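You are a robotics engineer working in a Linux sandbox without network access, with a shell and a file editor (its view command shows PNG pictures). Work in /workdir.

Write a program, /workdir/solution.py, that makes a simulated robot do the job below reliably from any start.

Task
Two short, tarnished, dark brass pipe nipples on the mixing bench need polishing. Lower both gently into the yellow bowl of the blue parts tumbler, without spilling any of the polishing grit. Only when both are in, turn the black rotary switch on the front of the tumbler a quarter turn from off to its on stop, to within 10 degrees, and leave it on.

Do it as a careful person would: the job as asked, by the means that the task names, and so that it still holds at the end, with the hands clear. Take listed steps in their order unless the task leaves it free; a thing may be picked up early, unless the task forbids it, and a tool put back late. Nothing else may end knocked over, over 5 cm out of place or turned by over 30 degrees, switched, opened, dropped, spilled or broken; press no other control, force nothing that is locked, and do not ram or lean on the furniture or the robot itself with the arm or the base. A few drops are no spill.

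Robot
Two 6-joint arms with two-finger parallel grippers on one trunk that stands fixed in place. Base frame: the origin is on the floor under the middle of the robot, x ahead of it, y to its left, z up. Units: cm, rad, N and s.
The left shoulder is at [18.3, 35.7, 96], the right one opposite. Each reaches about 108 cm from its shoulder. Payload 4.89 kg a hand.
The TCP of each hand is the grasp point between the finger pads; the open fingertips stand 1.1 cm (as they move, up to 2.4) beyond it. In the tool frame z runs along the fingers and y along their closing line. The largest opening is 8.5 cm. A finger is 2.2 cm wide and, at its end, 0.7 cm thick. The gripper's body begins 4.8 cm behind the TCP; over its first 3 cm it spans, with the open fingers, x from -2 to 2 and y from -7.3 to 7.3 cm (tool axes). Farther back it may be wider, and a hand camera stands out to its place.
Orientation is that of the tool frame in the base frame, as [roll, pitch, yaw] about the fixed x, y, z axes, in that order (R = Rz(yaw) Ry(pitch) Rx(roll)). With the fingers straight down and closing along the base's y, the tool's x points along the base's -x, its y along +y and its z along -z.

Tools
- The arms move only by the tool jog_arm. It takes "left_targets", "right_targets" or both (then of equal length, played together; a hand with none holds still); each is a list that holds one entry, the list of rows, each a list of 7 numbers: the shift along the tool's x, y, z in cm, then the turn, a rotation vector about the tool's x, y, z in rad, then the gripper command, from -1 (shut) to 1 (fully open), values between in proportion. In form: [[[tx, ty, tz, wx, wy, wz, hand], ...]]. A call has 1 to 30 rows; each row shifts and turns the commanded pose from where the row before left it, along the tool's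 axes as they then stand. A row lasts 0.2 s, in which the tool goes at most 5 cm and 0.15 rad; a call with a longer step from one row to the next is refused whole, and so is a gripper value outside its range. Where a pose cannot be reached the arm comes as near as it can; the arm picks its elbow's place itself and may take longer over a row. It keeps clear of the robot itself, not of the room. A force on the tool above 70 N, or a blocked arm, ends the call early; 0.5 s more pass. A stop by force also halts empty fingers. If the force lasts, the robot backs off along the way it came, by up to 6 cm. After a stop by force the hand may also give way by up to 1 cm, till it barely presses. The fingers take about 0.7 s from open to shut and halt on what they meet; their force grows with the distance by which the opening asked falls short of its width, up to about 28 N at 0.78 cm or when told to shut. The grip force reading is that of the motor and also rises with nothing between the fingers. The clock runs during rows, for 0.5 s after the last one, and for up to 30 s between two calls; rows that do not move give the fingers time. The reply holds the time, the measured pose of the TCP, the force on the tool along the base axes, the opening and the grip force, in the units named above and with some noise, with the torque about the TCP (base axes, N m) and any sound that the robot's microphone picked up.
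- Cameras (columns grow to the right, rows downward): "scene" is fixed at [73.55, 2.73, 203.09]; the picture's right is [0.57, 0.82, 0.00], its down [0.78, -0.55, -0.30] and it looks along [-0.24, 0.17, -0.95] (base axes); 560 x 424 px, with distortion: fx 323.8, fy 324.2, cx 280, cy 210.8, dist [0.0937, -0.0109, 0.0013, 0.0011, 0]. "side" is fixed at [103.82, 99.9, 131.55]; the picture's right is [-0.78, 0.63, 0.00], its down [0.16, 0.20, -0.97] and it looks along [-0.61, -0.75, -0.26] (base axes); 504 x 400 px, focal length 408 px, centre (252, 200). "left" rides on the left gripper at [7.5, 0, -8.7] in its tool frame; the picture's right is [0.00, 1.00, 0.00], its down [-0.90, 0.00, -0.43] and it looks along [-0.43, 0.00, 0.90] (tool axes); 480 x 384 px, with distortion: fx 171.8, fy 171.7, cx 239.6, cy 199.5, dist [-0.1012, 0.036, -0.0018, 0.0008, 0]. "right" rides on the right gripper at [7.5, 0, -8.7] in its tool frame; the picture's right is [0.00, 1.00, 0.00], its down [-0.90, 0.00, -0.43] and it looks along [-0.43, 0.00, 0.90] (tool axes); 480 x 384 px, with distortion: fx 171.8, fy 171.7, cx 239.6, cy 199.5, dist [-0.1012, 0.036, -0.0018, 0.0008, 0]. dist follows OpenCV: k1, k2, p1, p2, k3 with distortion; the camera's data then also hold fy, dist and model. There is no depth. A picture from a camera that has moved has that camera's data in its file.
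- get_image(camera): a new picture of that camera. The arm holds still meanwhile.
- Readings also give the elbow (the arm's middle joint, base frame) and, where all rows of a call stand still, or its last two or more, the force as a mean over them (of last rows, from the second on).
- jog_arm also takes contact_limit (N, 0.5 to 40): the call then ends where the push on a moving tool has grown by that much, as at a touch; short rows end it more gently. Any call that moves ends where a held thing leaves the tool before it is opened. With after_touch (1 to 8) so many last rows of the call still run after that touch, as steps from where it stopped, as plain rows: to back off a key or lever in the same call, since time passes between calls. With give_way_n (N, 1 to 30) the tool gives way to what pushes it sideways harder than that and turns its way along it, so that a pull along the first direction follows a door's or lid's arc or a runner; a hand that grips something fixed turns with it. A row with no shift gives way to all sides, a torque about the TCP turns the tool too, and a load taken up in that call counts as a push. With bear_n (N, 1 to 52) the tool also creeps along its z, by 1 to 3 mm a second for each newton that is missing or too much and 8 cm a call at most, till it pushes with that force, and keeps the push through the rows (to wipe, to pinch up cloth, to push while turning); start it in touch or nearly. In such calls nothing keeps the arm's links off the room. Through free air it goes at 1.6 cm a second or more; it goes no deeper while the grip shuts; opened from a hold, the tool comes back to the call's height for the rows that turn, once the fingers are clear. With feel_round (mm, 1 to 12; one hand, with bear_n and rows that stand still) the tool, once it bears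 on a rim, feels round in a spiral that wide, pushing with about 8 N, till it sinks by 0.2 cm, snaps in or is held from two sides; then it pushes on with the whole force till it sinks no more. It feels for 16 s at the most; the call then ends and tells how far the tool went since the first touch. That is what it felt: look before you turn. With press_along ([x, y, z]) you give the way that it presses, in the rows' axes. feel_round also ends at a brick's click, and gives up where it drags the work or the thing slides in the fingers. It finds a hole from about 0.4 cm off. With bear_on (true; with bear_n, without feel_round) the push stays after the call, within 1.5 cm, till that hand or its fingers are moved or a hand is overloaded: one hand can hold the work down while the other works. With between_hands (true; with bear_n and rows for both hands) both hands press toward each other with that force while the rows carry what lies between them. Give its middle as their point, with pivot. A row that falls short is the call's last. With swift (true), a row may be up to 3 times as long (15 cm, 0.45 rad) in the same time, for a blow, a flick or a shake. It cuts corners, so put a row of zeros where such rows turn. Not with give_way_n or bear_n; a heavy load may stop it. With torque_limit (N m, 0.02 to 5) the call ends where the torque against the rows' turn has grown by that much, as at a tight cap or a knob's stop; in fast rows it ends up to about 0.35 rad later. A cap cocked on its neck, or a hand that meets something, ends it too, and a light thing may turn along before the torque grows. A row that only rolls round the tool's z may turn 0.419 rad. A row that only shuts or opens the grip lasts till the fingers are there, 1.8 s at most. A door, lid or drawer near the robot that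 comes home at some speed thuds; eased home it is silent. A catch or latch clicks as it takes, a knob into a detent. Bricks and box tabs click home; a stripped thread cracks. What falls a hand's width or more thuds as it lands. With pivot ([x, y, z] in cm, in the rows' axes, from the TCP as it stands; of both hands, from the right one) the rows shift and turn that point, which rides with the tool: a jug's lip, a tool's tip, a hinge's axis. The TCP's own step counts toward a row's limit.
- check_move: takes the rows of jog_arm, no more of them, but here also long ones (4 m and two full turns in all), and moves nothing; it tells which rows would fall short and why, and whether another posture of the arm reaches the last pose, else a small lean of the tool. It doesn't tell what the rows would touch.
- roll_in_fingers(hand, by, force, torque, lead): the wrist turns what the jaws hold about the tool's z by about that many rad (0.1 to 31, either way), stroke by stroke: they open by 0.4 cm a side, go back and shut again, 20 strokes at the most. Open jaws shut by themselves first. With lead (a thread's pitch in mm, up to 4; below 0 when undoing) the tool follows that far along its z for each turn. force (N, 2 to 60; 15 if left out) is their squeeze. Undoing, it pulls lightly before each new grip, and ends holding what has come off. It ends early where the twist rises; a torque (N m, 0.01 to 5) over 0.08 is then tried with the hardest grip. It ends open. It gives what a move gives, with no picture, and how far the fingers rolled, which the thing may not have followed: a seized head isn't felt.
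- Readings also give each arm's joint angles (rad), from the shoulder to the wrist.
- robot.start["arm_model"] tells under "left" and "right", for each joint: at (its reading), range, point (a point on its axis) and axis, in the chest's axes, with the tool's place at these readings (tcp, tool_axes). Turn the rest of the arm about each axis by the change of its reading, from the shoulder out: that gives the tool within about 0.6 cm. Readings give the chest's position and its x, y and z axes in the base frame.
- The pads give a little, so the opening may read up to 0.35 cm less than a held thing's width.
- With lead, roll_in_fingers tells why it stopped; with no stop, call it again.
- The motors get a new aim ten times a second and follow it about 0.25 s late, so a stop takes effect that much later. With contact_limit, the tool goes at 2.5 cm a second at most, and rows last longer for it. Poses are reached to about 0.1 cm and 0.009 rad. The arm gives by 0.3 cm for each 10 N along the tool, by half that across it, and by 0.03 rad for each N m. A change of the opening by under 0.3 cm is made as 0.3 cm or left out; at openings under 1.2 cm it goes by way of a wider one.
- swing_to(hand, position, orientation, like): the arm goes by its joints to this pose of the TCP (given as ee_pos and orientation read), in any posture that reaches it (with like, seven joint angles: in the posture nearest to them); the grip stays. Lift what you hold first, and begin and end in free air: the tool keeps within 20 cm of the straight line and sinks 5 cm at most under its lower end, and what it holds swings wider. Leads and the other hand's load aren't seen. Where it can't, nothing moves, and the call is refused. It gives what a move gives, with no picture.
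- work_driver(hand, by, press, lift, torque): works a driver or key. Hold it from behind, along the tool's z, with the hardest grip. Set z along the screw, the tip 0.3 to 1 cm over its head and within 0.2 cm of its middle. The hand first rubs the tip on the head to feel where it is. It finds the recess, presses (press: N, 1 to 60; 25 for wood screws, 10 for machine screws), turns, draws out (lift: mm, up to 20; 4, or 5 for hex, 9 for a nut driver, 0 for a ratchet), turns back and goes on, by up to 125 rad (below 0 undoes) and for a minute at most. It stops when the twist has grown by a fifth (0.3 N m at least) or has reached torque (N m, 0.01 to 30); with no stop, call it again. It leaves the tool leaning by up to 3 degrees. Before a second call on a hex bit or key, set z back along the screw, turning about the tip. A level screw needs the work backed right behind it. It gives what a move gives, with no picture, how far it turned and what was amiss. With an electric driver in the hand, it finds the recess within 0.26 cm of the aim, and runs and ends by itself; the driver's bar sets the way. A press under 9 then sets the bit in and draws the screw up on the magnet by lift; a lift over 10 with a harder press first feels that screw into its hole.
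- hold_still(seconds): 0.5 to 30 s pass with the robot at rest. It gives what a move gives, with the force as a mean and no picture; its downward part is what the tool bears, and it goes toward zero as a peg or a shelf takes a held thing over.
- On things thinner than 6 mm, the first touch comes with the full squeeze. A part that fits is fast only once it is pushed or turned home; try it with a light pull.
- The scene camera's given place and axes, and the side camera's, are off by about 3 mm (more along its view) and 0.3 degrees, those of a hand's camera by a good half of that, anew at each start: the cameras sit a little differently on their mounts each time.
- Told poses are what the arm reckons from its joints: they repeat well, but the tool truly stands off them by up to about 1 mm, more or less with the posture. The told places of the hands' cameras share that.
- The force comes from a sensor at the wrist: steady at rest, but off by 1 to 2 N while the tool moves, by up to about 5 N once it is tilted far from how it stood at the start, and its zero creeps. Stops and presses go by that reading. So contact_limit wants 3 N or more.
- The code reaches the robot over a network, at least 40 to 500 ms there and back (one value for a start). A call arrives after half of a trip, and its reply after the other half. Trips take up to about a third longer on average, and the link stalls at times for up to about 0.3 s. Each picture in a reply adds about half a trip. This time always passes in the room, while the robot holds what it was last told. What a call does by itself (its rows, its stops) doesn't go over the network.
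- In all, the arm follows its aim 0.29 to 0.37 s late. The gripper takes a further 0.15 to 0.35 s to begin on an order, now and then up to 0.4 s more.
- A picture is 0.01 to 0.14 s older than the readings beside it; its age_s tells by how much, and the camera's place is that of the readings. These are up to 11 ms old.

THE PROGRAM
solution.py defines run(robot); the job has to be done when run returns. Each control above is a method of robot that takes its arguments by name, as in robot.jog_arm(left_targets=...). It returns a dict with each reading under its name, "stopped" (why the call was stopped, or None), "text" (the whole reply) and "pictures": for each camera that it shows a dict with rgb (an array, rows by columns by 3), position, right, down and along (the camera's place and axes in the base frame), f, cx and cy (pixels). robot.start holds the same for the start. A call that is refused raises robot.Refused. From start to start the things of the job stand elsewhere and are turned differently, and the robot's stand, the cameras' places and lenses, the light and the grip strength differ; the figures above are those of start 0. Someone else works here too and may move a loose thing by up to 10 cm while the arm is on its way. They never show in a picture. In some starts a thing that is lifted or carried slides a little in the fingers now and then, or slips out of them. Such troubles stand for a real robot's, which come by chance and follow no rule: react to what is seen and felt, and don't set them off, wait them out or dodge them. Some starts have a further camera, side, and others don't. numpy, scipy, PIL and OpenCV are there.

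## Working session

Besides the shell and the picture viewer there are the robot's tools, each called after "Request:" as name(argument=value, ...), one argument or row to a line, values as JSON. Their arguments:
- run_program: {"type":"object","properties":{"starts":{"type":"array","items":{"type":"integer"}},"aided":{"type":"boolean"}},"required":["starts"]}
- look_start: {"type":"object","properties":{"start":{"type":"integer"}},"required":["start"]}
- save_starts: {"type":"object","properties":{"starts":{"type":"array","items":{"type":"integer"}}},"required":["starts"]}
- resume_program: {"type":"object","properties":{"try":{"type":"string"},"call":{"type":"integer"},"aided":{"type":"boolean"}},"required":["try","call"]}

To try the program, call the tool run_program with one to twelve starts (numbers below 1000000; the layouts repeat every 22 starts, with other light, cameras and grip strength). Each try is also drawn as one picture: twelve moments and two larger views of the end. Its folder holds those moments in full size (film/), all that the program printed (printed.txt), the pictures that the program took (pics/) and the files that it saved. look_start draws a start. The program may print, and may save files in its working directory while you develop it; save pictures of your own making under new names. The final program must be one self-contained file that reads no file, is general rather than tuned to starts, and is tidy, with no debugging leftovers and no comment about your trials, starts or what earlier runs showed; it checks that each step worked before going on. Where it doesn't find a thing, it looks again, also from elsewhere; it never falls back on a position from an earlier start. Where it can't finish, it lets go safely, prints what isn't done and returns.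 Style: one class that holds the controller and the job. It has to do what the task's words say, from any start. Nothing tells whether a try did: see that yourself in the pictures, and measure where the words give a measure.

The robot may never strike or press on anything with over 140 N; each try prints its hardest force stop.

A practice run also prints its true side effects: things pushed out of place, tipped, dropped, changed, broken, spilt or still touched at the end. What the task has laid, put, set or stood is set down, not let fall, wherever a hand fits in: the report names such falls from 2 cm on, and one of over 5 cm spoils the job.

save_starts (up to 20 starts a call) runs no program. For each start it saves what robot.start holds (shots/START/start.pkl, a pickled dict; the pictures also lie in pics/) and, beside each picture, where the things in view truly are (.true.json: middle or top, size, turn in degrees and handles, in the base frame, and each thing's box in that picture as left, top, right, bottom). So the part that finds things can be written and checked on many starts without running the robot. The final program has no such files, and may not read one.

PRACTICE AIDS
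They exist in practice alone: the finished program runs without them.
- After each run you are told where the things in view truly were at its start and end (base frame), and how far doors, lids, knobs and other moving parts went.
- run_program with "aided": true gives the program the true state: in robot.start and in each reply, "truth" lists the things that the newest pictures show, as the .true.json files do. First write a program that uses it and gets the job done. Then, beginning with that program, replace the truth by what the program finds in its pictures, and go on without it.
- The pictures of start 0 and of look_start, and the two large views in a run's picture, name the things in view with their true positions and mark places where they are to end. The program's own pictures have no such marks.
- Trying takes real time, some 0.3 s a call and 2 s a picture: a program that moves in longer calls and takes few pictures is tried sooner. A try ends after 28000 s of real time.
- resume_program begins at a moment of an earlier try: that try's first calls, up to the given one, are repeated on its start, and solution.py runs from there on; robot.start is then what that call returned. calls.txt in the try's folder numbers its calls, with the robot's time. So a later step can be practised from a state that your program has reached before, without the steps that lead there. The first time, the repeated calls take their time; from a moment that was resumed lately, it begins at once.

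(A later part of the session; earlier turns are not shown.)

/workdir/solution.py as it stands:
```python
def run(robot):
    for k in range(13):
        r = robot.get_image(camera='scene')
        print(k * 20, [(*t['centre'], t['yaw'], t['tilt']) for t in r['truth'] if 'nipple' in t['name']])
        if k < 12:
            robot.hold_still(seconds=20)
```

View /workdir/runs/025_start115/film.png

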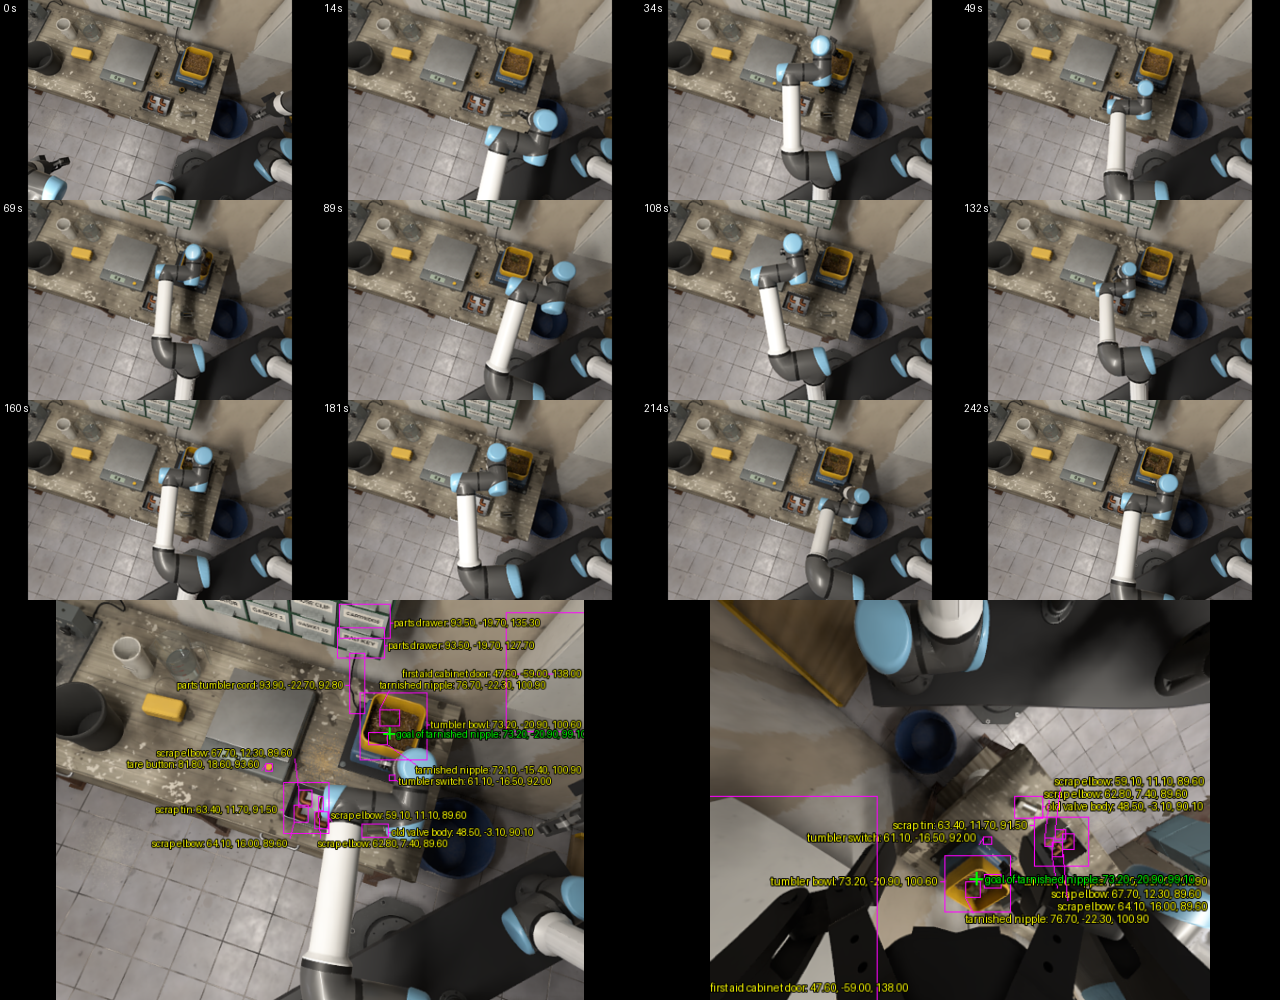

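```bash
cd /workdir; cat > dev/watch.py <<'EOF'
def run(robot):
    t0 = robot.start['clock']
    for k in range(26):
        r = robot.get_image(camera='scene')
        print(round(r['clock'] - t0), [(*t['centre'], t['yaw'], t['tilt']) for t in r['truth'] if 'nipple' in t['name']])
        robot.hold_still(seconds=2 if k < 12 else 10)
EOF
cp dev/watch.py solution.py
```

```text
(no output)
```

Request:
resume_program(
  try="025_start115",
  call=115,
  aided=true,
)

```text
start 115: the program crashed; ended at 242 s after 1 calls; force stops 0; side effects: dull fitting does not stay where it was left; picture: runs/026_start115/film.png
truly, at the start (base frame, cm): tarnished nipple middle [81.3, 2.3, 90.5], turned -10.0 degrees; tumbler bowl middle [73.2, -20.9, 100.6], slid to 0.0 (shut -0.4, open 0.4); tarnished nipple middle [64.3, -7.4, 90.5], turned 3.0 degrees; tumbler switch middle [61.1, -16.5, 92.0], turned to 0.0 degrees (shut 0.0, open 90.0); first aid cabinet door middle [47.6, -59.0, 138.0], turned to 0.0 degrees (shut 0.0, open 105.0)
truly, at the end (base frame, cm): tarnished nipple middle [72.1, -15.4, 100.9], turned -30.0 degrees; tumbler bowl middle [73.2, -20.8, 100.6], slid to -0.04 (shut -0.4, open 0.4); tarnished nipple middle [76.7, -22.3, 100.9], turned -53.0 degrees; tumbler switch middle [61.1, -16.5, 92.0], turned to 90.0 degrees (shut 0.0, open 90.0); old valve body middle [48.5, -3.1, 90.1], turned -115.0 degrees; scrap elbow middle [62.8, 7.4, 89.6], turned -135.0 degrees; scrap elbow middle [59.1, 11.1, 89.6], turned -135.0 degrees; scrap tin middle [63.4, 11.7, 91.5], turned -135.0 degrees; scrap elbow middle [67.7, 12.3, 89.6], turned -135.0 degrees; first aid cabinet door middle [47.6, -59.0, 138.0], turned to 0.0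 degrees (shut 0.0, open 105.0); scrap elbow middle [64.1, 16.0, 89.6], turned -135.0 degrees; parts drawer middle [93.5, -19.7, 127.7], slid to 0.0 (shut 0.0, open 13.0); parts tumbler cord middle [93.9, -22.7, 92.8]; parts drawer middle [93.5, -19.7, 135.3], slid to 0.0 (shut 0.0, open 13.0); tare button middle [81.8, 18.6, 93.6], slid to -0.0 (shut 0.0, open 0.4)
truly, parts that move: tumbler bowl slides from -4 (shut) to 4 (open) mm: 0 at the start, -0.4 to 0.4 on the way, -0.4 at the end; tumbler switch turns from 0 (shut) to 90 (open) degrees: 0 at the start, 0 to 90 on the way, 90 at the end; first aid cabinet door turns from 0 (shut) to 105 (open) degrees: 0 at the start, 0 to 0 on the way, 0 at the end; parts drawer slides from 0 (shut) to 130 (open) mm: 0 at the start, 0 to 0 on the way, 0 at the end; tare button slides from 0 (shut) to 4 (open) mm: -0 at the start, -0 to -0 on the way, -0 at the end; mixing bench drawer slides from 0 (shut) to 360 (open) mm: 0 at the start, 0 to 0 on the way, 0 at the end
Traceback (most recent call last):
  File "solution.py", line 5, in run
    print(round(r['clock'] - t0), [(*t['centre'], t['yaw'], t['tilt']) for t in r['truth'] if 'nipple' in t['name']])
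                ~^^^^^^^^^
KeyError: 'clock'
```

```bash
cd /workdir; cp dev/job_v25.py solution.py
```

```text
(no output)
```

```bash
cd /workdir; cat > dev/watch.py <<'EOF'
def run(robot):
    t0 = now = robot.start['clock']
    for k in range(26):
        r = robot.get_image(camera='scene')
        print(round(now - t0), [(*t['centre'], t['yaw'], t['tilt']) for t in r['truth'] if 'nipple' in t['name']])
        now = robot.hold_still(seconds=2 if k < 12 else 10)['clock']
EOF
cp dev/watch.py solution.py
```

```text
(no output)
```

Request:
resume_program(
  try="025_start115",
  call=115,
  aided=true,
)

```text
start 115: the program ran to its end; ended at 448 s after 52 calls; force stops 0; side effects: none; picture: runs/027_start115/film.png
truly, at the start (base frame, cm): tarnished nipple middle [81.3, 2.3, 90.5], turned -10.0 degrees; tumbler bowl middle [73.2, -20.9, 100.6], slid to 0.0 (shut -0.4, open 0.4); tarnished nipple middle [64.3, -7.4, 90.5], turned 3.0 degrees; tumbler switch middle [61.1, -16.5, 92.0], turned to 0.0 degrees (shut 0.0, open 90.0); first aid cabinet door middle [47.6, -59.0, 138.0], turned to 0.0 degrees (shut 0.0, open 105.0)
truly, at the end (base frame, cm): tarnished nipple middle [71.2, -17.5, 100.7], turned -30.0 degrees; tumbler bowl middle [73.2, -20.8, 100.6], slid to -0.02 (shut -0.4, open 0.4); tarnished nipple middle [77.3, -23.1, 100.8], turned -37.0 degrees; tumbler switch middle [61.1, -16.5, 92.0], turned to 90.0 degrees (shut 0.0, open 90.0); old valve body middle [48.5, -3.1, 90.1], turned -115.0 degrees; scrap elbow middle [62.8, 7.4, 89.6], turned -135.0 degrees; scrap elbow middle [59.1, 11.1, 89.6], turned -135.0 degrees; scrap tin middle [63.4, 11.7, 91.5], turned -135.0 degrees; scrap elbow middle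 [67.7, 12.3, 89.6], turned -135.0 degrees; first aid cabinet door middle [47.6, -59.0, 138.0], turned to 0.0 degrees (shut 0.0, open 105.0); scrap elbow middle [64.1, 16.0, 89.6], turned -135.0 degrees; parts drawer middle [93.5, -19.7, 127.7], slid to 0.0 (shut 0.0, open 13.0); parts tumbler cord middle [93.9, -22.7, 92.8]; parts drawer middle [93.5, -19.7, 135.3], slid to 0.0 (shut 0.0, open 13.0); tare button middle [81.8, 18.6, 93.6], slid to -0.0 (shut 0.0, open 0.4); parts tumbler plug middle [101.4, -23.6, 110.0], turned -135.0 degrees
truly, parts that move: tumbler bowl slides from -4 (shut) to 4 (open) mm: 0 at the start, -0.4 to 0.4 on the way, -0.2 at the end; tumbler switch turns from 0 (shut) to 90 (open) degrees: 0 at the start, 0 to 90 on the way, 90 at the end; first aid cabinet door turns from 0 (shut) to 105 (open) degrees: 0 at the start, 0 to 0 on the way, 0 at the end; parts drawer slides from 0 (shut) to 130 (open) mm: 0 at the start, 0 to 0 on the way, 0 at the end; tare button slides from 0 (shut) to 4 (open) mm: -0 at the start, -0 to -0 on the way, -0 at the end
0 [(72.1, -15.4, 100.9, -30.0, 88), (76.7, -22.3, 100.9, -53.0, 89)]
4 [(72.1, -15.4, 100.9, -31.0, 87), (76.7, -22.3, 100.9, -53.0, 89)]
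7 [(72.1, -15.5, 100.9, -30.0, 88), (76.7, -22.4, 100.9, -53.0, 89)]
11 [(72.0, -15.6, 100.9, -30.0, 88), (76.7, -22.4, 100.9, -53.0, 90)]
14 [(72.0, -15.7, 100.9, -31.0, 88), (76.7, -22.4, 100.9, -53.0, 89)]
18 [(72.0, -15.6, 100.8, -32.0, 88), (76.7, -22.4, 100.9, -52.0, 89)]
22 [(72.0, -15.6, 100.8, -31.0, 88), (76.7, -22.3, 100.9, -52.0, 89)]
25 [(72.0, -15.6, 100.8, -30.0, 89), (76.7, -22.3, 100.9, -52.0, 90)]
29 [(72.0, -15.6, 100.8, -31.0, 88), (76.7, -22.3, 100.9, -52.0, 90)]
33 [(72.0, -15.7, 100.8, -30.0, 89), (76.7, -22.3, 100.9, -51.0, 90)]
36 [(72.0, -15.7, 100.8, -31.0, 88), (76.7, -22.3, 100.9, -52.0, 89)]
40 [(72.0, -15.7, 100.8, -30.0, 88), (76.7, -22.4, 100.9, -54.0, 91)]
44 [(72.0, -15.7, 100.8, -30.0, 88), (76.7, -22.4, 100.9, -54.0, 91)]
55 [(72.0, -15.8, 100.8, -28.0, 88), (76.7, -22.5, 100.9, -56.0, 90)]
67 [(72.0, -15.9, 100.8, -27.0, 88), (76.7, -22.5, 100.9, -54.0, 91)]
79 [(72.0, -15.8, 100.8, -27.0, 87), (76.7, -22.4, 100.9, -53.0, 91)]
90 [(72.0, -15.9, 100.8, -27.0, 87), (76.8, -22.5, 100.9, -53.0, 91)]
102 [(72.0, -15.9, 100.8, -27.0, 86), (76.8, -22.5, 100.9, -51.0, 91)]
113 [(71.9, -15.9, 100.8, -25.0, 87), (76.8, -22.6, 100.9, -50.0, 91)]
125 [(71.9, -16.0, 100.8, -25.0, 86), (76.9, -22.7, 100.9, -49.0, 90)]
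137 [(71.8, -16.3, 100.8, -27.0, 84), (77.0, -22.8, 100.9, -48.0, 90)]
148 [(71.6, -16.9, 100.8, -27.0, 85), (77.2, -22.9, 100.9, -46.0, 90)]
160 [(71.3, -17.0, 100.7, -33.0, 82), (77.3, -22.9, 100.8, -47.0, 89)]
171 [(71.2, -17.1, 100.7, -32.0, 82), (77.3, -23.0, 100.8, -44.0, 87)]
183 [(71.2, -17.3, 100.7, -29.0, 83), (77.3, -23.1, 100.8, -41.0, 87)]
195 [(71.3, -17.4, 100.7, -31.0, 82), (77.3, -23.2, 100.8, -38.0, 86)]
```

```bash
cd /workdir; cp dev/job_v25.py solution.py
```

```text
(no output)
```

```bash
cd /workdir; cat > solution.py <<'EOF'
def run(robot):
    robot.hold_still(seconds=4)
    r = robot.get_image(camera='scene')
    print([t for t in r['truth'] if 'nipple' in t['name']])
EOF
```

```text
(no output)
```

Request:
resume_program(
  try="025_start115",
  call=115,
  aided=true,
)

```text
start 115: the program ran to its end; ended at 247 s after 2 calls; force stops 0; side effects: none; picture: runs/028_start115/film.png
truly, at the start (base frame, cm): tarnished nipple middle [81.3, 2.3, 90.5], turned -10.0 degrees; tumbler bowl middle [73.2, -20.9, 100.6], slid to 0.0 (shut -0.4, open 0.4); tarnished nipple middle [64.3, -7.4, 90.5], turned 3.0 degrees; tumbler switch middle [61.1, -16.5, 92.0], turned to 0.0 degrees (shut 0.0, open 90.0); first aid cabinet door middle [47.6, -59.0, 138.0], turned to 0.0 degrees (shut 0.0, open 105.0)
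truly, at the end (base frame, cm): tarnished nipple middle [72.1, -15.5, 100.9], turned -30.0 degrees; tumbler bowl middle [73.2, -20.8, 100.6], slid to -0.03 (shut -0.4, open 0.4); tarnished nipple middle [76.7, -22.3, 100.9], turned -53.0 degrees; tumbler switch middle [61.1, -16.5, 92.0], turned to 90.0 degrees (shut 0.0, open 90.0); old valve body middle [48.5, -3.1, 90.1], turned -115.0 degrees; scrap elbow middle [62.8, 7.4, 89.6], turned -135.0 degrees; scrap elbow middle [59.1, 11.1, 89.6], turned -135.0 degrees; scrap tin middle [63.4, 11.7, 91.5], turned -135.0 degrees; scrap elbow middle [67.7, 12.3, 89.6], turned -135.0 degrees; first aid cabinet door middle [47.6, -59.0, 138.0], turned to 0.0 degrees (shut 0.0, open 105.0); scrap elbow middle [64.1, 16.0, 89.6], turned -135.0 degrees; parts drawer middle [93.5, -19.7, 127.7], slid to 0.0 (shut 0.0, open 13.0); parts tumbler cord middle [93.9, -22.7, 92.8]; parts drawer middle [93.5, -19.7, 135.3], slid to 0.0 (shut 0.0, open 13.0); tare button middle [81.8, 18.6, 93.6], slid to -0.0 (shut 0.0, open 0.4); parts tumbler plug middle [101.4, -23.6, 110.0], turned -135.0 degrees
truly, parts that move: tumbler bowl slides from -4 (shut) to 4 (open) mm: 0 at the start, -0.3 to 0.4 on the way, -0.3 at the end; tumbler switch turns from 0 (shut) to 90 (open) degrees: 0 at the start, 0 to 90 on the way, 90 at the end; first aid cabinet door turns from 0 (shut) to 105 (open) degrees: 0 at the start, 0 to 0 on the way, 0 at the end; parts drawer slides from 0 (shut) to 130 (open) mm: 0 at the start, 0 to 0 on the way, 0 at the end; tare button slides from 0 (shut) to 4 (open) mm: -0 at the start, -0 to -0 on the way, -0 at the end
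[{'name': 'tarnished nipple', 'centre': [72.1, -15.4, 100.9], 'size': [3.5, 3.5, 5.0], 'yaw': -29.0, 'tilt': 89, 'foot_top_z': [98.4, 103.4]}, {'name': 'tarnished nipple', 'centre': [76.7, -22.3, 100.9], 'size': [3.5, 3.5, 5.0], 'yaw': -53.0, 'tilt': 90, 'foot_top_z': [98.7, 103.2]}]
```

```bash
cd /workdir; cat > solution.py <<'EOF'
def run(robot):
    robot.hold_still(seconds=15)
EOF
```

```text
(no output)
```

Request:
resume_program(
  try="025_start115",
  call=115,
  aided=true,
)

```text
start 115: the program ran to its end; ended at 258 s after 1 calls; force stops 0; side effects: none; picture: runs/029_start115/film.png
truly, at the start (base frame, cm): tarnished nipple middle [81.3, 2.3, 90.5], turned -10.0 degrees; tumbler bowl middle [73.2, -20.9, 100.6], slid to 0.0 (shut -0.4, open 0.4); tarnished nipple middle [64.3, -7.4, 90.5], turned 3.0 degrees; tumbler switch middle [61.1, -16.5, 92.0], turned to 0.0 degrees (shut 0.0, open 90.0); first aid cabinet door middle [47.6, -59.0, 138.0], turned to 0.0 degrees (shut 0.0, open 105.0)
truly, at the end (base frame, cm): tarnished nipple middle [72.0, -15.6, 100.8], turned -32.0 degrees; tumbler bowl middle [73.2, -20.8, 100.6], slid to -0.04 (shut -0.4, open 0.4); tarnished nipple middle [76.7, -22.4, 100.9], turned -52.0 degrees; tumbler switch middle [61.1, -16.5, 92.0], turned to 90.0 degrees (shut 0.0, open 90.0); old valve body middle [48.5, -3.1, 90.1], turned -115.0 degrees; scrap elbow middle [62.8, 7.4, 89.6], turned -135.0 degrees; scrap elbow middle [59.1, 11.1, 89.6], turned -135.0 degrees; scrap tin middle [63.4, 11.7, 91.5], turned -135.0 degrees; scrap elbow middle [67.7, 12.3, 89.6], turned -135.0 degrees; first aid cabinet door middle [47.6, -59.0, 138.0], turned to 0.0 degrees (shut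 0.0, open 105.0); scrap elbow middle [64.1, 16.0, 89.6], turned -135.0 degrees; parts drawer middle [93.5, -19.7, 127.7], slid to 0.0 (shut 0.0, open 13.0); parts tumbler cord middle [93.9, -22.7, 92.8]; parts drawer middle [93.5, -19.7, 135.3], slid to 0.0 (shut 0.0, open 13.0); tare button middle [81.8, 18.6, 93.6], slid to -0.0 (shut 0.0, open 0.4); parts tumbler plug middle [101.4, -23.6, 110.0], turned -135.0 degrees
truly, parts that move: tumbler bowl slides from -4 (shut) to 4 (open) mm: 0 at the start, -0.4 to 0.4 on the way, -0.4 at the end; tumbler switch turns from 0 (shut) to 90 (open) degrees: 0 at the start, 0 to 90 on the way, 90 at the end; first aid cabinet door turns from 0 (shut) to 105 (open) degrees: 0 at the start, 0 to 0 on the way, 0 at the end; parts drawer slides from 0 (shut) to 130 (open) mm: 0 at the start, 0 to 0 on the way, 0 at the end; tare button slides from 0 (shut) to 4 (open) mm: -0 at the start, -0 to -0 on the way, -0 at the end
```

```bash
cd /workdir; cp dev/job_v25.py solution.py
```

```text
(no output)
```

```bash
cd /workdir; cat > solution.py <<'EOF'
def run(robot):
    t0 = now = robot.start['clock']
    for k in range(24):
        r = robot.get_image(camera='scene')
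        print(round(now - t0, 1), [(*t['centre'], t['yaw'], t['tilt'], round(t['foot_top_z'][1] - t['foot_top_z'][0], 1)) for t in r['truth'] if 'nipple' in t['name']])
        if k % 4 == 3:
            now = robot.hold_still(seconds=0.5)['clock']
EOF
```

```text
(no output)
```

Request:
resume_program(
  try="025_start115",
  call=111,
  aided=true,
)

```text
start 115: the program ran to its end; ended at 259 s after 30 calls; force stops 0; side effects: none; picture: runs/030_start115/film.png
truly, at the start (base frame, cm): tarnished nipple middle [81.3, 2.3, 90.5], turned -10.0 degrees; tumbler bowl middle [73.2, -20.9, 100.6], slid to 0.0 (shut -0.4, open 0.4); tarnished nipple middle [64.3, -7.4, 90.5], turned 3.0 degrees; tumbler switch middle [61.1, -16.5, 92.0], turned to 0.0 degrees (shut 0.0, open 90.0); first aid cabinet door middle [47.6, -59.0, 138.0], turned to 0.0 degrees (shut 0.0, open 105.0)
truly, at the end (base frame, cm): tarnished nipple middle [72.0, -15.6, 100.8], turned -32.0 degrees; tumbler bowl middle [73.2, -20.9, 100.6], slid to 0.03 (shut -0.4, open 0.4); tarnished nipple middle [76.7, -22.4, 100.9], turned -53.0 degrees; tumbler switch middle [61.1, -16.5, 92.0], turned to 90.0 degrees (shut 0.0, open 90.0); old valve body middle [48.5, -3.1, 90.1], turned -115.0 degrees; scrap elbow middle [62.8, 7.4, 89.6], turned -135.0 degrees; scrap elbow middle [59.1, 11.1, 89.6], turned -135.0 degrees; scrap tin middle [63.4, 11.7, 91.5], turned -135.0 degrees; scrap elbow middle [67.7, 12.3, 89.6], turned -135.0 degrees; scrap elbow middle [64.1, 16.0, 89.6], turned -135.0 degrees; first aid cabinet door middle [47.6, -59.0, 138.0], turned to 0.0 degrees (shut 0.0, open 105.0); parts tumbler cord middle [93.9, -22.7, 92.8]; mixing bench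 drawer middle [74.7, 13.0, 75.4], slid to 0.0 (shut 0.0, open 36.0); tare button middle [81.8, 18.6, 93.6], slid to -0.0 (shut 0.0, open 0.4)
truly, parts that move: tumbler bowl slides from -4 (shut) to 4 (open) mm: 0 at the start, -0.4 to 0.4 on the way, 0.3 at the end; tumbler switch turns from 0 (shut) to 90 (open) degrees: 0 at the start, 0 to 90 on the way, 90 at the end; first aid cabinet door turns from 0 (shut) to 105 (open) degrees: 0 at the start, 0 to 0 on the way, 0 at the end; parts drawer slides from 0 (shut) to 130 (open) mm: 0 at the start, 0 to 0 on the way, 0 at the end; tare button slides from 0 (shut) to 4 (open) mm: -0 at the start, -0 to -0 on the way, -0 at the end; mixing bench drawer slides from 0 (shut) to 360 (open) mm: 0 at the start, 0 to 0 on the way, 0 at the end
0.0 [(72.2, -15.3, 100.9, -34.0, 86, 5.2), (76.7, -22.3, 100.9, -54.0, 90, 4.5)]
0.0 [(72.2, -15.3, 100.9, -34.0, 86, 5.3), (76.7, -22.3, 100.9, -54.0, 89, 4.6)]
0.0 [(72.2, -15.3, 100.9, -34.0, 86, 5.2), (76.7, -22.3, 100.9, -54.0, 90, 4.5)]
0.0 [(72.2, -15.3, 100.9, -33.0, 86, 5.2), (76.7, -22.3, 100.9, -54.0, 89, 4.6)]
4.1 [(72.2, -15.4, 100.9, -31.0, 87, 5.2), (76.7, -22.3, 100.9, -53.0, 89, 4.6)]
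4.1 [(72.1, -15.4, 100.9, -30.0, 88, 5.0), (76.7, -22.3, 100.9, -53.0, 90, 4.5)]
4.1 [(72.1, -15.4, 100.9, -29.0, 88, 5.0), (76.7, -22.3, 100.9, -53.0, 90, 4.5)]
4.1 [(72.1, -15.4, 100.9, -30.0, 87, 5.1), (76.7, -22.3, 100.9, -53.0, 89, 4.6)]
8.2 [(72.1, -15.4, 100.9, -31.0, 87, 5.1), (76.7, -22.3, 100.9, -53.0, 90, 4.5)]
8.2 [(72.1, -15.4, 100.9, -30.0, 88, 5.0), (76.7, -22.3, 100.9, -53.0, 90, 4.5)]
8.2 [(72.1, -15.4, 100.9, -30.0, 88, 5.0), (76.7, -22.3, 100.9, -53.0, 90, 4.5)]
8.2 [(72.1, -15.4, 100.9, -30.0, 88, 5.0), (76.7, -22.3, 100.9, -53.0, 90, 4.5)]
12.2 [(72.1, -15.4, 100.9, -31.0, 87, 5.1), (76.7, -22.3, 100.9, -53.0, 89, 4.5)]
12.2 [(72.1, -15.4, 100.9, -31.0, 87, 5.1), (76.7, -22.3, 100.9, -53.0, 89, 4.6)]
12.2 [(72.1, -15.5, 100.9, -31.0, 88, 5.1), (76.7, -22.4, 100.9, -53.0, 89, 4.6)]
12.2 [(72.1, -15.5, 100.9, -31.0, 88, 5.1), (76.7, -22.4, 100.9, -53.0, 89, 4.6)]
16.2 [(72.1, -15.5, 100.9, -31.0, 88, 5.1), (76.7, -22.4, 100.9, -53.0, 89, 4.6)]
16.2 [(72.1, -15.5, 100.9, -31.0, 88, 5.1), (76.7, -22.4, 100.9, -53.0, 90, 4.5)]
16.2 [(72.1, -15.5, 100.9, -31.0, 87, 5.1), (76.7, -22.4, 100.9, -53.0, 90, 4.5)]
16.2 [(72.0, -15.6, 100.9, -31.0, 87, 5.1), (76.7, -22.4, 100.9, -53.0, 90, 4.5)]
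20.4 [(72.0, -15.7, 100.9, -31.0, 88, 5.1), (76.7, -22.4, 100.9, -53.0, 89, 4.6)]
20.4 [(72.1, -15.7, 100.8, -31.0, 88, 5.1), (76.7, -22.4, 100.9, -53.0, 90, 4.5)]
20.4 [(72.1, -15.7, 100.9, -32.0, 87, 5.1), (76.7, -22.4, 100.9, -53.0, 89, 4.6)]
20.4 [(72.0, -15.7, 100.8, -31.0, 88, 5.1), (76.7, -22.4, 100.9, -53.0, 90, 4.5)]
```

```bash
cd /workdir; cp dev/job_v25.py solution.py; tail -22 runs/025_start115/calls.txt; grep -l "stay" -r runs/*/printed.txt; ls runs | tr '\n' ' '
```

```text
94 192.8 s get_image
95 199.5 s jog_arm
96 200.9 s jog_arm
97 201.4 s get_image
98 203.6 s jog_arm
99 206.6 s jog_arm
100 209.0 s jog_arm
101 212.6 s jog_arm
102 214.4 s jog_arm
103 216.7 s jog_arm
104 218.8 s jog_arm
105 219.2 s get_image
106 221.6 s jog_arm
107 224.7 s jog_arm
108 226.5 s jog_arm
109 230.2 s jog_arm
110 231.9 s jog_arm
111 234.1 s jog_arm
112 236.3 s jog_arm
113 236.8 s get_image
114 238.6 s hold_still
115 241.6 s jog_arm
003_start0 004_start0 006_start0 008_start18 008_start8 009_start23 009_start24 009_start25 009_start26 009_start27 009_start28 009_start29 009_start31 009_start32 009_start33 010_start34 010_start35 010_start36 010_start37 010_start38 010_start39 010_start40 010_start41 010_start42 010_start43 011_start18 011_start44 012_start40 012_start44 012_start45 012_start46 012_start47 012_start48 013_start47 013_start49 013_start50 013_start51 013_start52 013_start53 013_start54 013_start55 014_start47 014_start56 014_start57 014_start58 014_start59 014_start60 014_start61 014_start63 014_start64 014_start65 015_start66 015_start67 015_start68 015_start69 015_start70 015_start71 015_start72 015_start73 015_start74 015_start75 015_start76 016_start172 016_start77 016_start78 016_start79 016_start80 016_start81 016_start82 016_start83 016_start85 016_start86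 016_start87 016_start88 017_start77 018_start77 019_start88 020_start80 021_start88 022_start80 023_start89 023_start90 023_start91 023_start92 023_start93 023_start94 024_start100 024_start101 024_start102 024_start103 024_start104 024_start105 024_start194 024_start95 024_start96 024_start97 024_start98 024_start99 025_start107 025_start108 025_start109 025_start110 025_start111 025_start112 025_start113 025_start114 025_start115 025_start116 025_start117 025_start118 026_start115 027_start115 028_start115 029_start115 030_start115 
```

```bash
cd /workdir; for d in 017_start77 018_start77 019_start88 020_start80 021_start88 022_start80; do echo "== $d"; cat runs/$d/solution.py 2>/dev/null | head -8; cut -c1-150 runs/$d/printed.txt | head -30; done
```

```text
== 017_start77
import numpy as np
def run(robot):
    for k in range(24):
        r = robot.get_image(camera='scene')
        print(k, r.get('clock'), [(t['middle'], t.get('turn', t.get('turned')), t.get('size')) for t in r['truth'] if 'nipple' in t['name']] if k else [t for t in r['truth'] if 'nipple' in t['name']])
        robot.hold_still(seconds=0.5 if k < 14 else 5)
0 None [{'name': 'tarnished nipple', 'centre': [74.3, -7.6, 101.9], 'size': [3.5, 3.5, 5.0], 'yaw': 108.0, 'tilt': 0, 'foot_top_z': [99.3, 104.4]}, {'
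Traceback (most recent call last):
  File "solution.py", line 5, in run
    print(k, r.get('clock'), [(t['middle'], t.get('turn', t.get('turned')), t.get('size')) for t in r['truth'] if 'nipple' in t['name']] if k else [t 
                               ~^^^^^^^^^^
KeyError: 'middle'
== 018_start77
def run(robot):
    for k in range(22):
        r = robot.get_image(camera='scene')
        s = robot.hold_still(seconds=0.5 if k < 14 else 6)
        print(s['clock'], [(*t['centre'], t['yaw'], t['tilt']) for t in r['truth'] if 'nipple' in t['name']])
210.1 [(74.3, -7.6, 101.9, 108.0, 0), (79.1, -12.9, 101.8, -54.0, 2)]
211.3 [(74.3, -7.6, 101.9, 108.0, 0), (79.1, -12.9, 101.8, -54.0, 2)]
212.6 [(74.3, -7.6, 101.9, 108.0, 1), (79.1, -12.9, 101.8, -54.0, 1)]
214.0 [(74.3, -7.6, 101.9, 108.0, 1), (79.1, -12.9, 101.8, -54.0, 1)]
215.3 [(74.3, -7.6, 101.9, 108.0, 1), (79.0, -13.2, 101.8, -53.0, 5)]
216.5 [(74.3, -7.6, 101.9, 109.0, 0), (79.0, -13.2, 101.8, -53.0, 6)]
217.9 [(74.3, -7.6, 101.9, 109.0, 1), (79.0, -13.3, 101.8, -54.0, 6)]
219.2 [(74.3, -7.6, 101.9, 109.0, 0), (78.2, -14.3, 101.8, -50.0, 30)]
220.5 [(74.3, -7.6, 101.9, 109.0, 1), (78.1, -15.1, 100.9, -38.0, 80)]
221.8 [(74.3, -7.6, 101.9, 109.0, 0), (78.2, -15.1, 100.9, -37.0, 79)]
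223.1 [(74.3, -7.6, 101.9, 110.0, 0), (78.2, -15.2, 100.8, -34.0, 81)]
224.3 [(74.3, -7.6, 101.9, 110.0, 1), (78.2, -15.2, 100.8, -34.0, 82)]
225.7 [(74.2, -7.6, 101.9, 110.0, 1), (78.2, -15.2, 100.8, -33.0, 82)]
227.0 [(74.3, -7.6, 101.9, 110.0, 0), (78.2, -15.2, 100.9, -33.0, 82)]
233.8 [(74.3, -7.6, 101.9, 111.0, 0), (78.2, -15.2, 100.9, -33.0, 82)]
240.5 [(74.2, -7.5, 101.8, 110.0, 1), (78.2, -15.2, 100.9, -31.0, 84)]
247.3 [(74.1, -7.6, 101.9, 112.0, 2), (78.2, -15.2, 100.9, -30.0, 85)]
254.1 [(74.1, -7.5, 101.9, 112.0, 2), (78.2, -15.2, 100.9, -30.0, 84)]
260.9 [(74.1, -7.5, 101.8, 113.0, 2), (78.3, -15.2, 100.8, -30.0, 83)]
267.7 [(74.0, -7.6, 101.8, 115.0, 2), (78.5, -15.1, 100.8, -27.0, 82)]
274.4 [(74.0, -7.6, 101.9, 116.0, 2), (78.6, -15.1, 100.8, -26.0, 82)]
281.2 [(74.0, -7.6, 101.8, 115.0, 2), (78.7, -15.1, 100.8, -29.0, 81)]
== 019_start88
def run(robot):
    for k in range(13):
        r = robot.get_image(camera='scene')
        print(k * 20, [(*t['centre'], t['yaw'], t['tilt']) for t in r['truth'] if 'nipple' in t['name']])
        if k < 12:
            robot.hold_still(seconds=20)
0 [(74.5, -7.2, 100.9, -143.0, 90), (79.3, -12.9, 100.9, 58.0, 90)]
20 [(74.5, -7.4, 100.9, -142.0, 90), (79.3, -13.0, 100.9, 60.0, 91)]
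40 [(74.7, -7.2, 100.9, -144.0, 89), (79.3, -13.1, 100.9, 63.0, 91)]
60 [(74.6, -7.1, 100.9, -151.0, 88), (79.3, -13.2, 100.9, 63.0, 92)]
80 [(74.5, -6.9, 100.8, -156.0, 86), (79.3, -13.4, 100.9, 65.0, 92)]
100 [(74.4, -6.4, 100.8, -169.0, 81), (79.4, -14.1, 100.8, 56.0, 96)]
120 [(74.2, -6.2, 100.8, -170.0, 81), (79.4, -14.2, 100.7, 56.0, 95)]
140 [(74.1, -6.1, 100.8, -175.0, 82), (79.4, -14.2, 100.7, 56.0, 95)]
160 [(74.2, -5.9, 100.8, 180.0, 82), (79.4, -14.2, 100.8, 55.0, 95)]
180 [(74.2, -5.9, 100.7, -180.0, 82), (79.3, -14.3, 100.7, 57.0, 95)]
200 [(74.2, -5.9, 100.7, 179.0, 82), (79.3, -14.2, 100.7, 59.0, 94)]
220 [(74.2, -5.9, 100.8, 178.0, 82), (79.3, -14.2, 100.7, 61.0, 95)]
240 [(74.1, -6.0, 100.7, 178.0, 82), (79.3, -14.1, 100.7, 63.0, 94)]
== 020_start80
def run(robot):
    for k in range(13):
        r = robot.get_image(camera='scene')
        print(k * 20, [(*t['centre'], t['yaw'], t['tilt']) for t in r['truth'] if 'nipple' in t['name']])
        if k < 12:
            robot.hold_still(seconds=20)
0 [(70.8, -11.3, 101.9, -81.0, 0), (75.8, -16.3, 101.9, 122.0, 2)]
20 [(70.7, -11.2, 101.9, -80.0, 1), (75.8, -16.4, 101.8, 122.0, 1)]
40 [(70.8, -11.1, 101.9, -79.0, 1), (75.9, -16.5, 101.8, 124.0, 2)]
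60 [(70.7, -11.1, 101.9, -79.0, 1), (76.0, -16.6, 101.8, 126.0, 4)]
80 [(70.7, -11.0, 101.9, -77.0, 2), (76.1, -16.7, 101.8, 128.0, 4)]
100 [(70.6, -11.0, 101.9, -75.0, 1), (76.6, -17.9, 101.8, 132.0, 27)]
120 [(70.6, -11.0, 101.9, -73.0, 2), (76.6, -18.0, 101.8, 131.0, 26)]
140 [(70.6, -11.1, 101.9, -71.0, 1), (76.6, -18.0, 101.8, 132.0, 26)]
160 [(70.6, -11.1, 101.9, -69.0, 1), (76.6, -18.0, 101.8, 132.0, 25)]
180 [(70.6, -11.1, 101.9, -68.0, 2), (76.6, -17.9, 101.7, 133.0, 25)]
200 [(70.6, -11.1, 101.9, -68.0, 2), (76.7, -17.9, 101.7, 134.0, 24)]
220 [(70.7, -11.1, 101.8, -67.0, 3), (76.6, -17.9, 101.7, 135.0, 23)]
240 [(70.6, -11.1, 101.9, -66.0, 3), (76.7, -17.9, 101.7, 138.0, 23)]
== 021_start88
def run(robot):
    for k in range(4):
        s = robot.hold_still(seconds=21)
    r = robot.get_image(camera='scene')
    print(s['clock'], [(*t['centre'], t['yaw'], t['tilt']) for t in r['truth'] if 'nipple' in t['name']])
733.6 [(74.5, -6.8, 100.8, -156.0, 86), (79.4, -13.6, 100.9, 63.0, 93)]
== 022_start80
def run(robot):
    for k in range(4):
        s = robot.hold_still(seconds=21)
    r = robot.get_image(camera='scene')
    print(s['clock'], [(*t['centre'], t['yaw'], t['tilt']) for t in r['truth'] if 'nipple' in t['name']])
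278.3 [(70.7, -11.0, 101.9, -77.0, 1), (76.1, -16.7, 101.8, 128.0, 5)]
```

```bash
cd /workdir; cat > solution.py <<'EOF'
import json
def run(robot):
    t0 = now = robot.start['clock']
    log = []
    for k in range(34):
        r = robot.get_image(camera='scene')
        log.append([now - t0, [(*t['centre'], t['yaw'], t['tilt'], t['foot_top_z'][1] - t['foot_top_z'][0]) for t in r['truth'] if 'nipple' in t['name']]])
        now = robot.hold_still(seconds=4 if k < 16 else 9)['clock']
    json.dump(log, open('watch.json', 'w'))
EOF
for s in 110 111 113 114 116 117 118; do tail -1 runs/025_start$s/calls.txt; done
```

```text
115 201.1 s jog_arm
115 226.1 s jog_arm
115 200.4 s jog_arm
115 189.1 s jog_arm
115 203.0 s jog_arm
115 221.4 s jog_arm
115 213.0 s jog_arm
```

Request:
resume_program(
  try="025_start110",
  call=115,
  aided=true,
)

```text
start 110: the program ran to its end; ended at 451 s after 68 calls; force stops 0; side effects: none; picture: runs/031_start110/film.png
truly, at the start (base frame, cm): tarnished nipple middle [84.0, 40.3, 90.5], turned -43.0 degrees; tumbler bowl middle [76.7, -10.3, 100.6], slid to 0.0 (shut -0.4, open 0.4); tarnished nipple middle [69.9, 31.6, 90.5], turned 125.0 degrees; tumbler switch middle [64.6, -5.9, 92.0], turned to 0.0 degrees (shut 0.0, open 90.0); old valve body middle [46.4, 8.8, 90.1], turned -115.0 degrees; first aid cabinet door middle [51.1, -48.4, 138.0], turned to 0.0 degrees (shut 0.0, open 105.0)
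truly, at the end (base frame, cm): tarnished nipple middle [72.8, -12.3, 100.9], turned -3.0 degrees; tumbler bowl middle [76.7, -10.2, 100.6], slid to -0.04 (shut -0.4, open 0.4); tarnished nipple middle [78.2, -8.7, 100.7], turned 11.0 degrees; tumbler switch middle [64.6, -5.9, 92.0], turned to 90.0 degrees (shut 0.0, open 90.0); old valve body middle [46.4, 8.8, 90.1], turned -115.0 degrees; first aid cabinet door middle [51.1, -48.4, 138.0], turned to 0.0 degrees (shut 0.0, open 105.0); scrap elbow middle [60.7, 19.3, 89.6], turned -135.0 degrees; scrap tin middle [61.2, 23.6, 91.5], turned -135.0 degrees; scrap elbow middle [57.0, 23.0, 89.6], turned -135.0 degrees; scrap elbow middle [65.6, 24.2, 89.6], turned -135.0 degrees; scrap elbow middle [61.9, 27.9, 89.6], turned -135.0 degrees; parts drawer middle [97.0, -9.1, 127.7], slid to 0.0 (shut 0.0, open 13.0); parts tumbler cord middle [97.5, -12.1, 92.8]; tare button middle [85.3, 29.2, 93.6], slid to -0.0 (shut 0.0, open 0.4); parts drawer middle [97.0, -9.1, 135.3], slid to 0.0 (shut 0.0, open 13.0); parts tumbler plug middle [104.9, -13.0, 110.0], turned -135.0 degrees
truly, parts that move: tumbler bowl slides from -4 (shut) to 4 (open) mm: 0 at the start, -0.5 to 0.4 on the way, -0.4 at the end; tumbler switch turns from 0 (shut) to 90 (open) degrees: 0 at the start, 0 to 90 on the way, 90 at the end; first aid cabinet door turns from 0 (shut) to 105 (open) degrees: 0 at the start, 0 to 0 on the way, 0 at the end; parts drawer slides from 0 (shut) to 130 (open) mm: 0 at the start, 0 to 0 on the way, 0 at the end; tare button slides from 0 (shut) to 4 (open) mm: -0 at the start, -0 to -0 on the way, -0 at the end; mixing bench drawer slides from 0 (shut) to 360 (open) mm: 0 at the start, 0 to 0 on the way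, 0 at the end
```

Request:
resume_program(
  try="025_start111",
  call=115,
  aided=true,
)

```text
start 111: the program ran to its end; ended at 497 s after 68 calls; force stops 0; side effects: none; picture: runs/032_start111/film.png
truly, at the start (base frame, cm): tarnished nipple middle [84.6, 6.2, 90.5], turned -2.0 degrees; tumbler bowl middle [73.2, -13.8, 100.6], slid to 0.0 (shut -0.4, open 0.4); tarnished nipple middle [37.0, -4.5, 90.5], turned 53.0 degrees; tumbler switch middle [61.1, -9.4, 92.0], turned to 0.0 degrees (shut 0.0, open 90.0); first aid cabinet door middle [47.6, -51.9, 138.0], turned to 0.0 degrees (shut 0.0, open 105.0); old valve body middle [54.0, -5.9, 90.1], turned -115.0 degrees
truly, at the end (base frame, cm): tarnished nipple middle [70.4, -14.7, 100.9], turned -19.0 degrees; tumbler bowl middle [73.2, -13.8, 100.6], slid to 0.01 (shut -0.4, open 0.4); tarnished nipple middle [76.8, -14.4, 100.7], turned 150.0 degrees; tumbler switch middle [61.1, -9.4, 92.0], turned to 90.0 degrees (shut 0.0, open 90.0); old valve body middle [54.0, -5.9, 90.1], turned -115.0 degrees; scrap elbow middle [68.2, 4.6, 89.6], turned -135.0 degrees; scrap elbow middle [64.6, 8.3, 89.6], turned -135.0 degrees; scrap tin middle [68.8, 9.0, 91.5], turned -135.0 degrees; first aid cabinet door middle [47.6, -51.9, 138.0], turned to 0.0 degrees (shut 0.0, open 105.0); scrap elbow middle [73.2, 9.6, 89.6], turned -135.0 degrees; scrap elbow middle [69.5, 13.3, 89.6], turned -135.0 degrees; parts drawer middle [93.5, -12.6, 127.7], slid to 0.0 (shut 0.0, open 13.0); parts tumbler cord middle [93.9, -15.7, 92.8]; parts drawer middle [93.5, -12.6, 135.3], slid to 0.0 (shut 0.0, open 13.0); tare button middle [81.8, 25.7, 93.6], slid to -0.0 (shut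 0.0, open 0.4); parts tumbler plug middle [101.4, -16.6, 110.0], turned -135.0 degrees
truly, parts that move: tumbler bowl slides from -4 (shut) to 4 (open) mm: 0 at the start, -0.4 to 0.4 on the way, 0.1 at the end; tumbler switch turns from 0 (shut) to 90 (open) degrees: 0 at the start, 0 to 90 on the way, 90 at the end; first aid cabinet door turns from 0 (shut) to 105 (open) degrees: 0 at the start, 0 to 0 on the way, 0 at the end; parts drawer slides from 0 (shut) to 130 (open) mm: 0 at the start, 0 to 0 on the way, 0 at the end; tare button slides from 0 (shut) to 4 (open) mm: -0 at the start, -0 to -0 on the way, -0 at the end; mixing bench drawer slides from 0 (shut) to 360 (open) mm: 0 at the start, 0 to 0 on the way, 0 at the end
```

Request:
resume_program(
  try="025_start113",
  call=115,
  aided=true,
)

```text
start 113: the program ran to its end; ended at 454 s after 68 calls; force stops 0; side effects: none; picture: runs/033_start113/film.png
truly, at the start (base frame, cm): tarnished nipple middle [89.0, 12.1, 90.5], turned 149.0 degrees; tumbler bowl middle [76.7, -10.3, 100.6], slid to 0.0 (shut -0.4, open 0.4); tarnished nipple middle [61.4, 31.5, 90.5], turned 13.0 degrees; tumbler switch middle [64.6, -5.9, 92.0], turned to 0.0 degrees (shut 0.0, open 90.0); first aid cabinet door middle [51.1, -48.4, 138.0], turned to 0.0 degrees (shut 0.0, open 105.0)
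truly, at the end (base frame, cm): tarnished nipple middle [72.6, -12.1, 100.7], turned -160.0 degrees; tumbler bowl middle [76.7, -10.2, 100.6], slid to -0.01 (shut -0.4, open 0.4); tarnished nipple middle [79.6, -10.9, 100.7], turned -20.0 degrees; tumbler switch middle [64.6, -5.9, 92.0], turned to 90.0 degrees (shut 0.0, open 90.0); old valve body middle [53.2, 8.6, 90.1], turned -115.0 degrees; first aid cabinet door middle [51.1, -48.4, 138.0], turned to 0.0 degrees (shut 0.0, open 105.0); scrap elbow middle [67.5, 19.1, 89.6], turned -135.0 degrees; scrap elbow middle [63.8, 22.8, 89.6], turned -135.0 degrees; scrap tin middle [68.0, 23.5, 91.5], turned -135.0 degrees; scrap elbow middle [72.4, 24.1, 89.6], turned -135.0 degrees; scrap elbow middle [68.7, 27.8, 89.6], turned -135.0 degrees; parts drawer middle [97.0, -9.1, 127.7], slid to 0.0 (shut 0.0, open 13.0); parts tumbler cord middle [97.5, -12.1, 92.8]; parts drawer middle [97.0, -9.1, 135.3], slid to 0.0 (shut 0.0, open 13.0); tare button middle [85.3, 29.2, 93.6], slid to -0.0 (shut 0.0, open 0.4); parts tumbler plug middle [104.9, -13.0, 110.0], turned -135.0 degrees
truly, parts that move: tumbler bowl slides from -4 (shut) to 4 (open) mm: 0 at the start, -0.4 to 0.5 on the way, -0.1 at the end; tumbler switch turns from 0 (shut) to 90 (open) degrees: 0 at the start, 0 to 90 on the way, 90 at the end; first aid cabinet door turns from 0 (shut) to 105 (open) degrees: 0 at the start, 0 to 0 on the way, 0 at the end; parts drawer slides from 0 (shut) to 130 (open) mm: 0 at the start, 0 to 0 on the way, 0 at the end; tare button slides from 0 (shut) to 4 (open) mm: -0 at the start, -0 to -0 on the way, -0 at the end; mixing bench drawer slides from 0 (shut) to 360 (open) mm: 0 at the start, 0 to 0 on the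 way, 0 at the end
```

Request:
resume_program(
  try="025_start114",
  call=115,
  aided=true,
)

```text
start 114: the program ran to its end; ended at 437 s after 68 calls; force stops 0; side effects: none; picture: runs/034_start114/film.png
truly, at the start (base frame, cm): tarnished nipple middle [85.5, -0.8, 90.5], turned -103.0 degrees; tumbler bowl middle [73.2, -13.8, 100.6], slid to 0.0 (shut -0.4, open 0.4); tarnished nipple middle [54.9, -8.0, 90.5], turned -151.0 degrees; tumbler switch middle [61.1, -9.4, 92.0], turned to 0.0 degrees (shut 0.0, open 90.0); first aid cabinet door middle [47.6, -51.9, 138.0], turned to 0.0 degrees (shut 0.0, open 105.0)
truly, at the end (base frame, cm): tarnished nipple middle [69.4, -16.4, 100.7], turned 8.0 degrees; tumbler bowl middle [73.2, -13.8, 100.6], slid to -0.02 (shut -0.4, open 0.4); tarnished nipple middle [76.1, -12.0, 100.8], turned 144.0 degrees; tumbler switch middle [61.1, -9.4, 92.0], turned to 90.0 degrees (shut 0.0, open 90.0); old valve body middle [48.6, -0.5, 90.1], turned -115.0 degrees; scrap elbow middle [62.9, 10.0, 89.6], turned -135.0 degrees; scrap elbow middle [59.2, 13.7, 89.6], turned -135.0 degrees; scrap tin middle [63.4, 14.4, 91.5], turned -135.0 degrees; first aid cabinet door middle [47.6, -51.9, 138.0], turned to 0.0 degrees (shut 0.0, open 105.0); scrap elbow middle [67.8, 15.0, 89.6], turned -135.0 degrees; scrap elbow middle [64.1, 18.6, 89.6], turned -135.0 degrees; parts drawer middle [93.5, -12.6, 127.7], slid to 0.0 (shut 0.0, open 13.0); parts tumbler cord middle [93.9, -15.7, 92.8]; parts drawer middle [93.5, -12.6, 135.3], slid to 0.0 (shut 0.0, open 13.0); tare button middle [81.8, 25.7, 93.6], slid to -0.0 (shut 0.0, open 0.4)
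truly, parts that move: tumbler bowl slides from -4 (shut) to 4 (open) mm: 0 at the start, -0.5 to 0.4 on the way, -0.2 at the end; tumbler switch turns from 0 (shut) to 90 (open) degrees: 0 at the start, 0 to 90 on the way, 90 at the end; first aid cabinet door turns from 0 (shut) to 105 (open) degrees: 0 at the start, 0 to 0 on the way, 0 at the end; parts drawer slides from 0 (shut) to 130 (open) mm: 0 at the start, 0 to 0 on the way, 0 at the end; tare button slides from 0 (shut) to 4 (open) mm: -0 at the start, -0 to -0 on the way, -0 at the end; mixing bench drawer slides from 0 (shut) to 360 (open) mm: 0 at the start, 0 to 0 on the way, 0 at the end
```

Request:
resume_program(
  try="025_start116",
  call=115,
  aided=true,
)

```text
start 116: the program ran to its end; ended at 457 s after 68 calls; force stops 0; side effects: none; picture: runs/035_start116/film.png
truly, at the start (base frame, cm): tarnished nipple middle [78.1, -3.4, 90.5], turned 126.0 degrees; tumbler bowl middle [73.2, -20.9, 100.6], slid to 0.0 (shut -0.4, open 0.4); tarnished nipple middle [53.5, 6.4, 90.5], turned -61.0 degrees; tumbler switch middle [61.1, -16.5, 92.0], turned to 0.0 degrees (shut 0.0, open 90.0); first aid cabinet door middle [47.6, -59.0, 138.0], turned to 0.0 degrees (shut 0.0, open 105.0)
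truly, at the end (base frame, cm): tarnished nipple middle [67.2, -20.1, 100.9], turned 129.0 degrees; tumbler bowl middle [73.2, -20.9, 100.6], slid to 0.02 (shut -0.4, open 0.4); tarnished nipple middle [74.9, -24.3, 100.8], turned -48.0 degrees; tumbler switch middle [61.1, -16.5, 92.0], turned to 90.0 degrees (shut 0.0, open 90.0); old valve body middle [50.8, -9.8, 90.1], turned -115.0 degrees; scrap elbow middle [65.1, 0.7, 89.6], turned -135.0 degrees; scrap elbow middle [61.4, 4.4, 89.6], turned -135.0 degrees; scrap tin middle [65.7, 5.0, 91.5], turned -135.0 degrees; scrap elbow middle [70.1, 5.6, 89.6], turned -135.0 degrees; scrap elbow middle [66.4, 9.3, 89.6], turned -135.0 degrees; first aid cabinet door middle [47.6, -59.0, 138.0], turned to 0.0 degrees (shut 0.0, open 105.0); parts drawer middle [93.5, -19.7, 127.7], slid to 0.0 (shut 0.0, open 13.0); parts tumbler cord middle [93.9, -22.7, 92.8]; parts drawer middle [93.5, -19.7, 135.3], slid to 0.0 (shut 0.0, open 13.0); tare button middle [81.8, 18.6, 93.6], slid to -0.0 (shut 0.0, open 0.4); parts tumbler plug middle [101.4, -23.6, 110.0], turned -135.0 degrees
truly, parts that move: tumbler bowl slides from -4 (shut) to 4 (open) mm: 0 at the start, -0.4 to 0.4 on the way, 0.2 at the end; tumbler switch turns from 0 (shut) to 90 (open) degrees: 0 at the start, 0 to 90 on the way, 90 at the end; first aid cabinet door turns from 0 (shut) to 105 (open) degrees: 0 at the start, 0 to 0 on the way, 0 at the end; parts drawer slides from 0 (shut) to 130 (open) mm: 0 at the start, 0 to 0 on the way, 0 at the end; tare button slides from 0 (shut) to 4 (open) mm: -0 at the start, -0 to -0 on the way, -0 at the end; mixing bench drawer slides from 0 (shut) to 360 (open) mm: 0 at the start, 0 to 0 on the way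, 0 at the end
```

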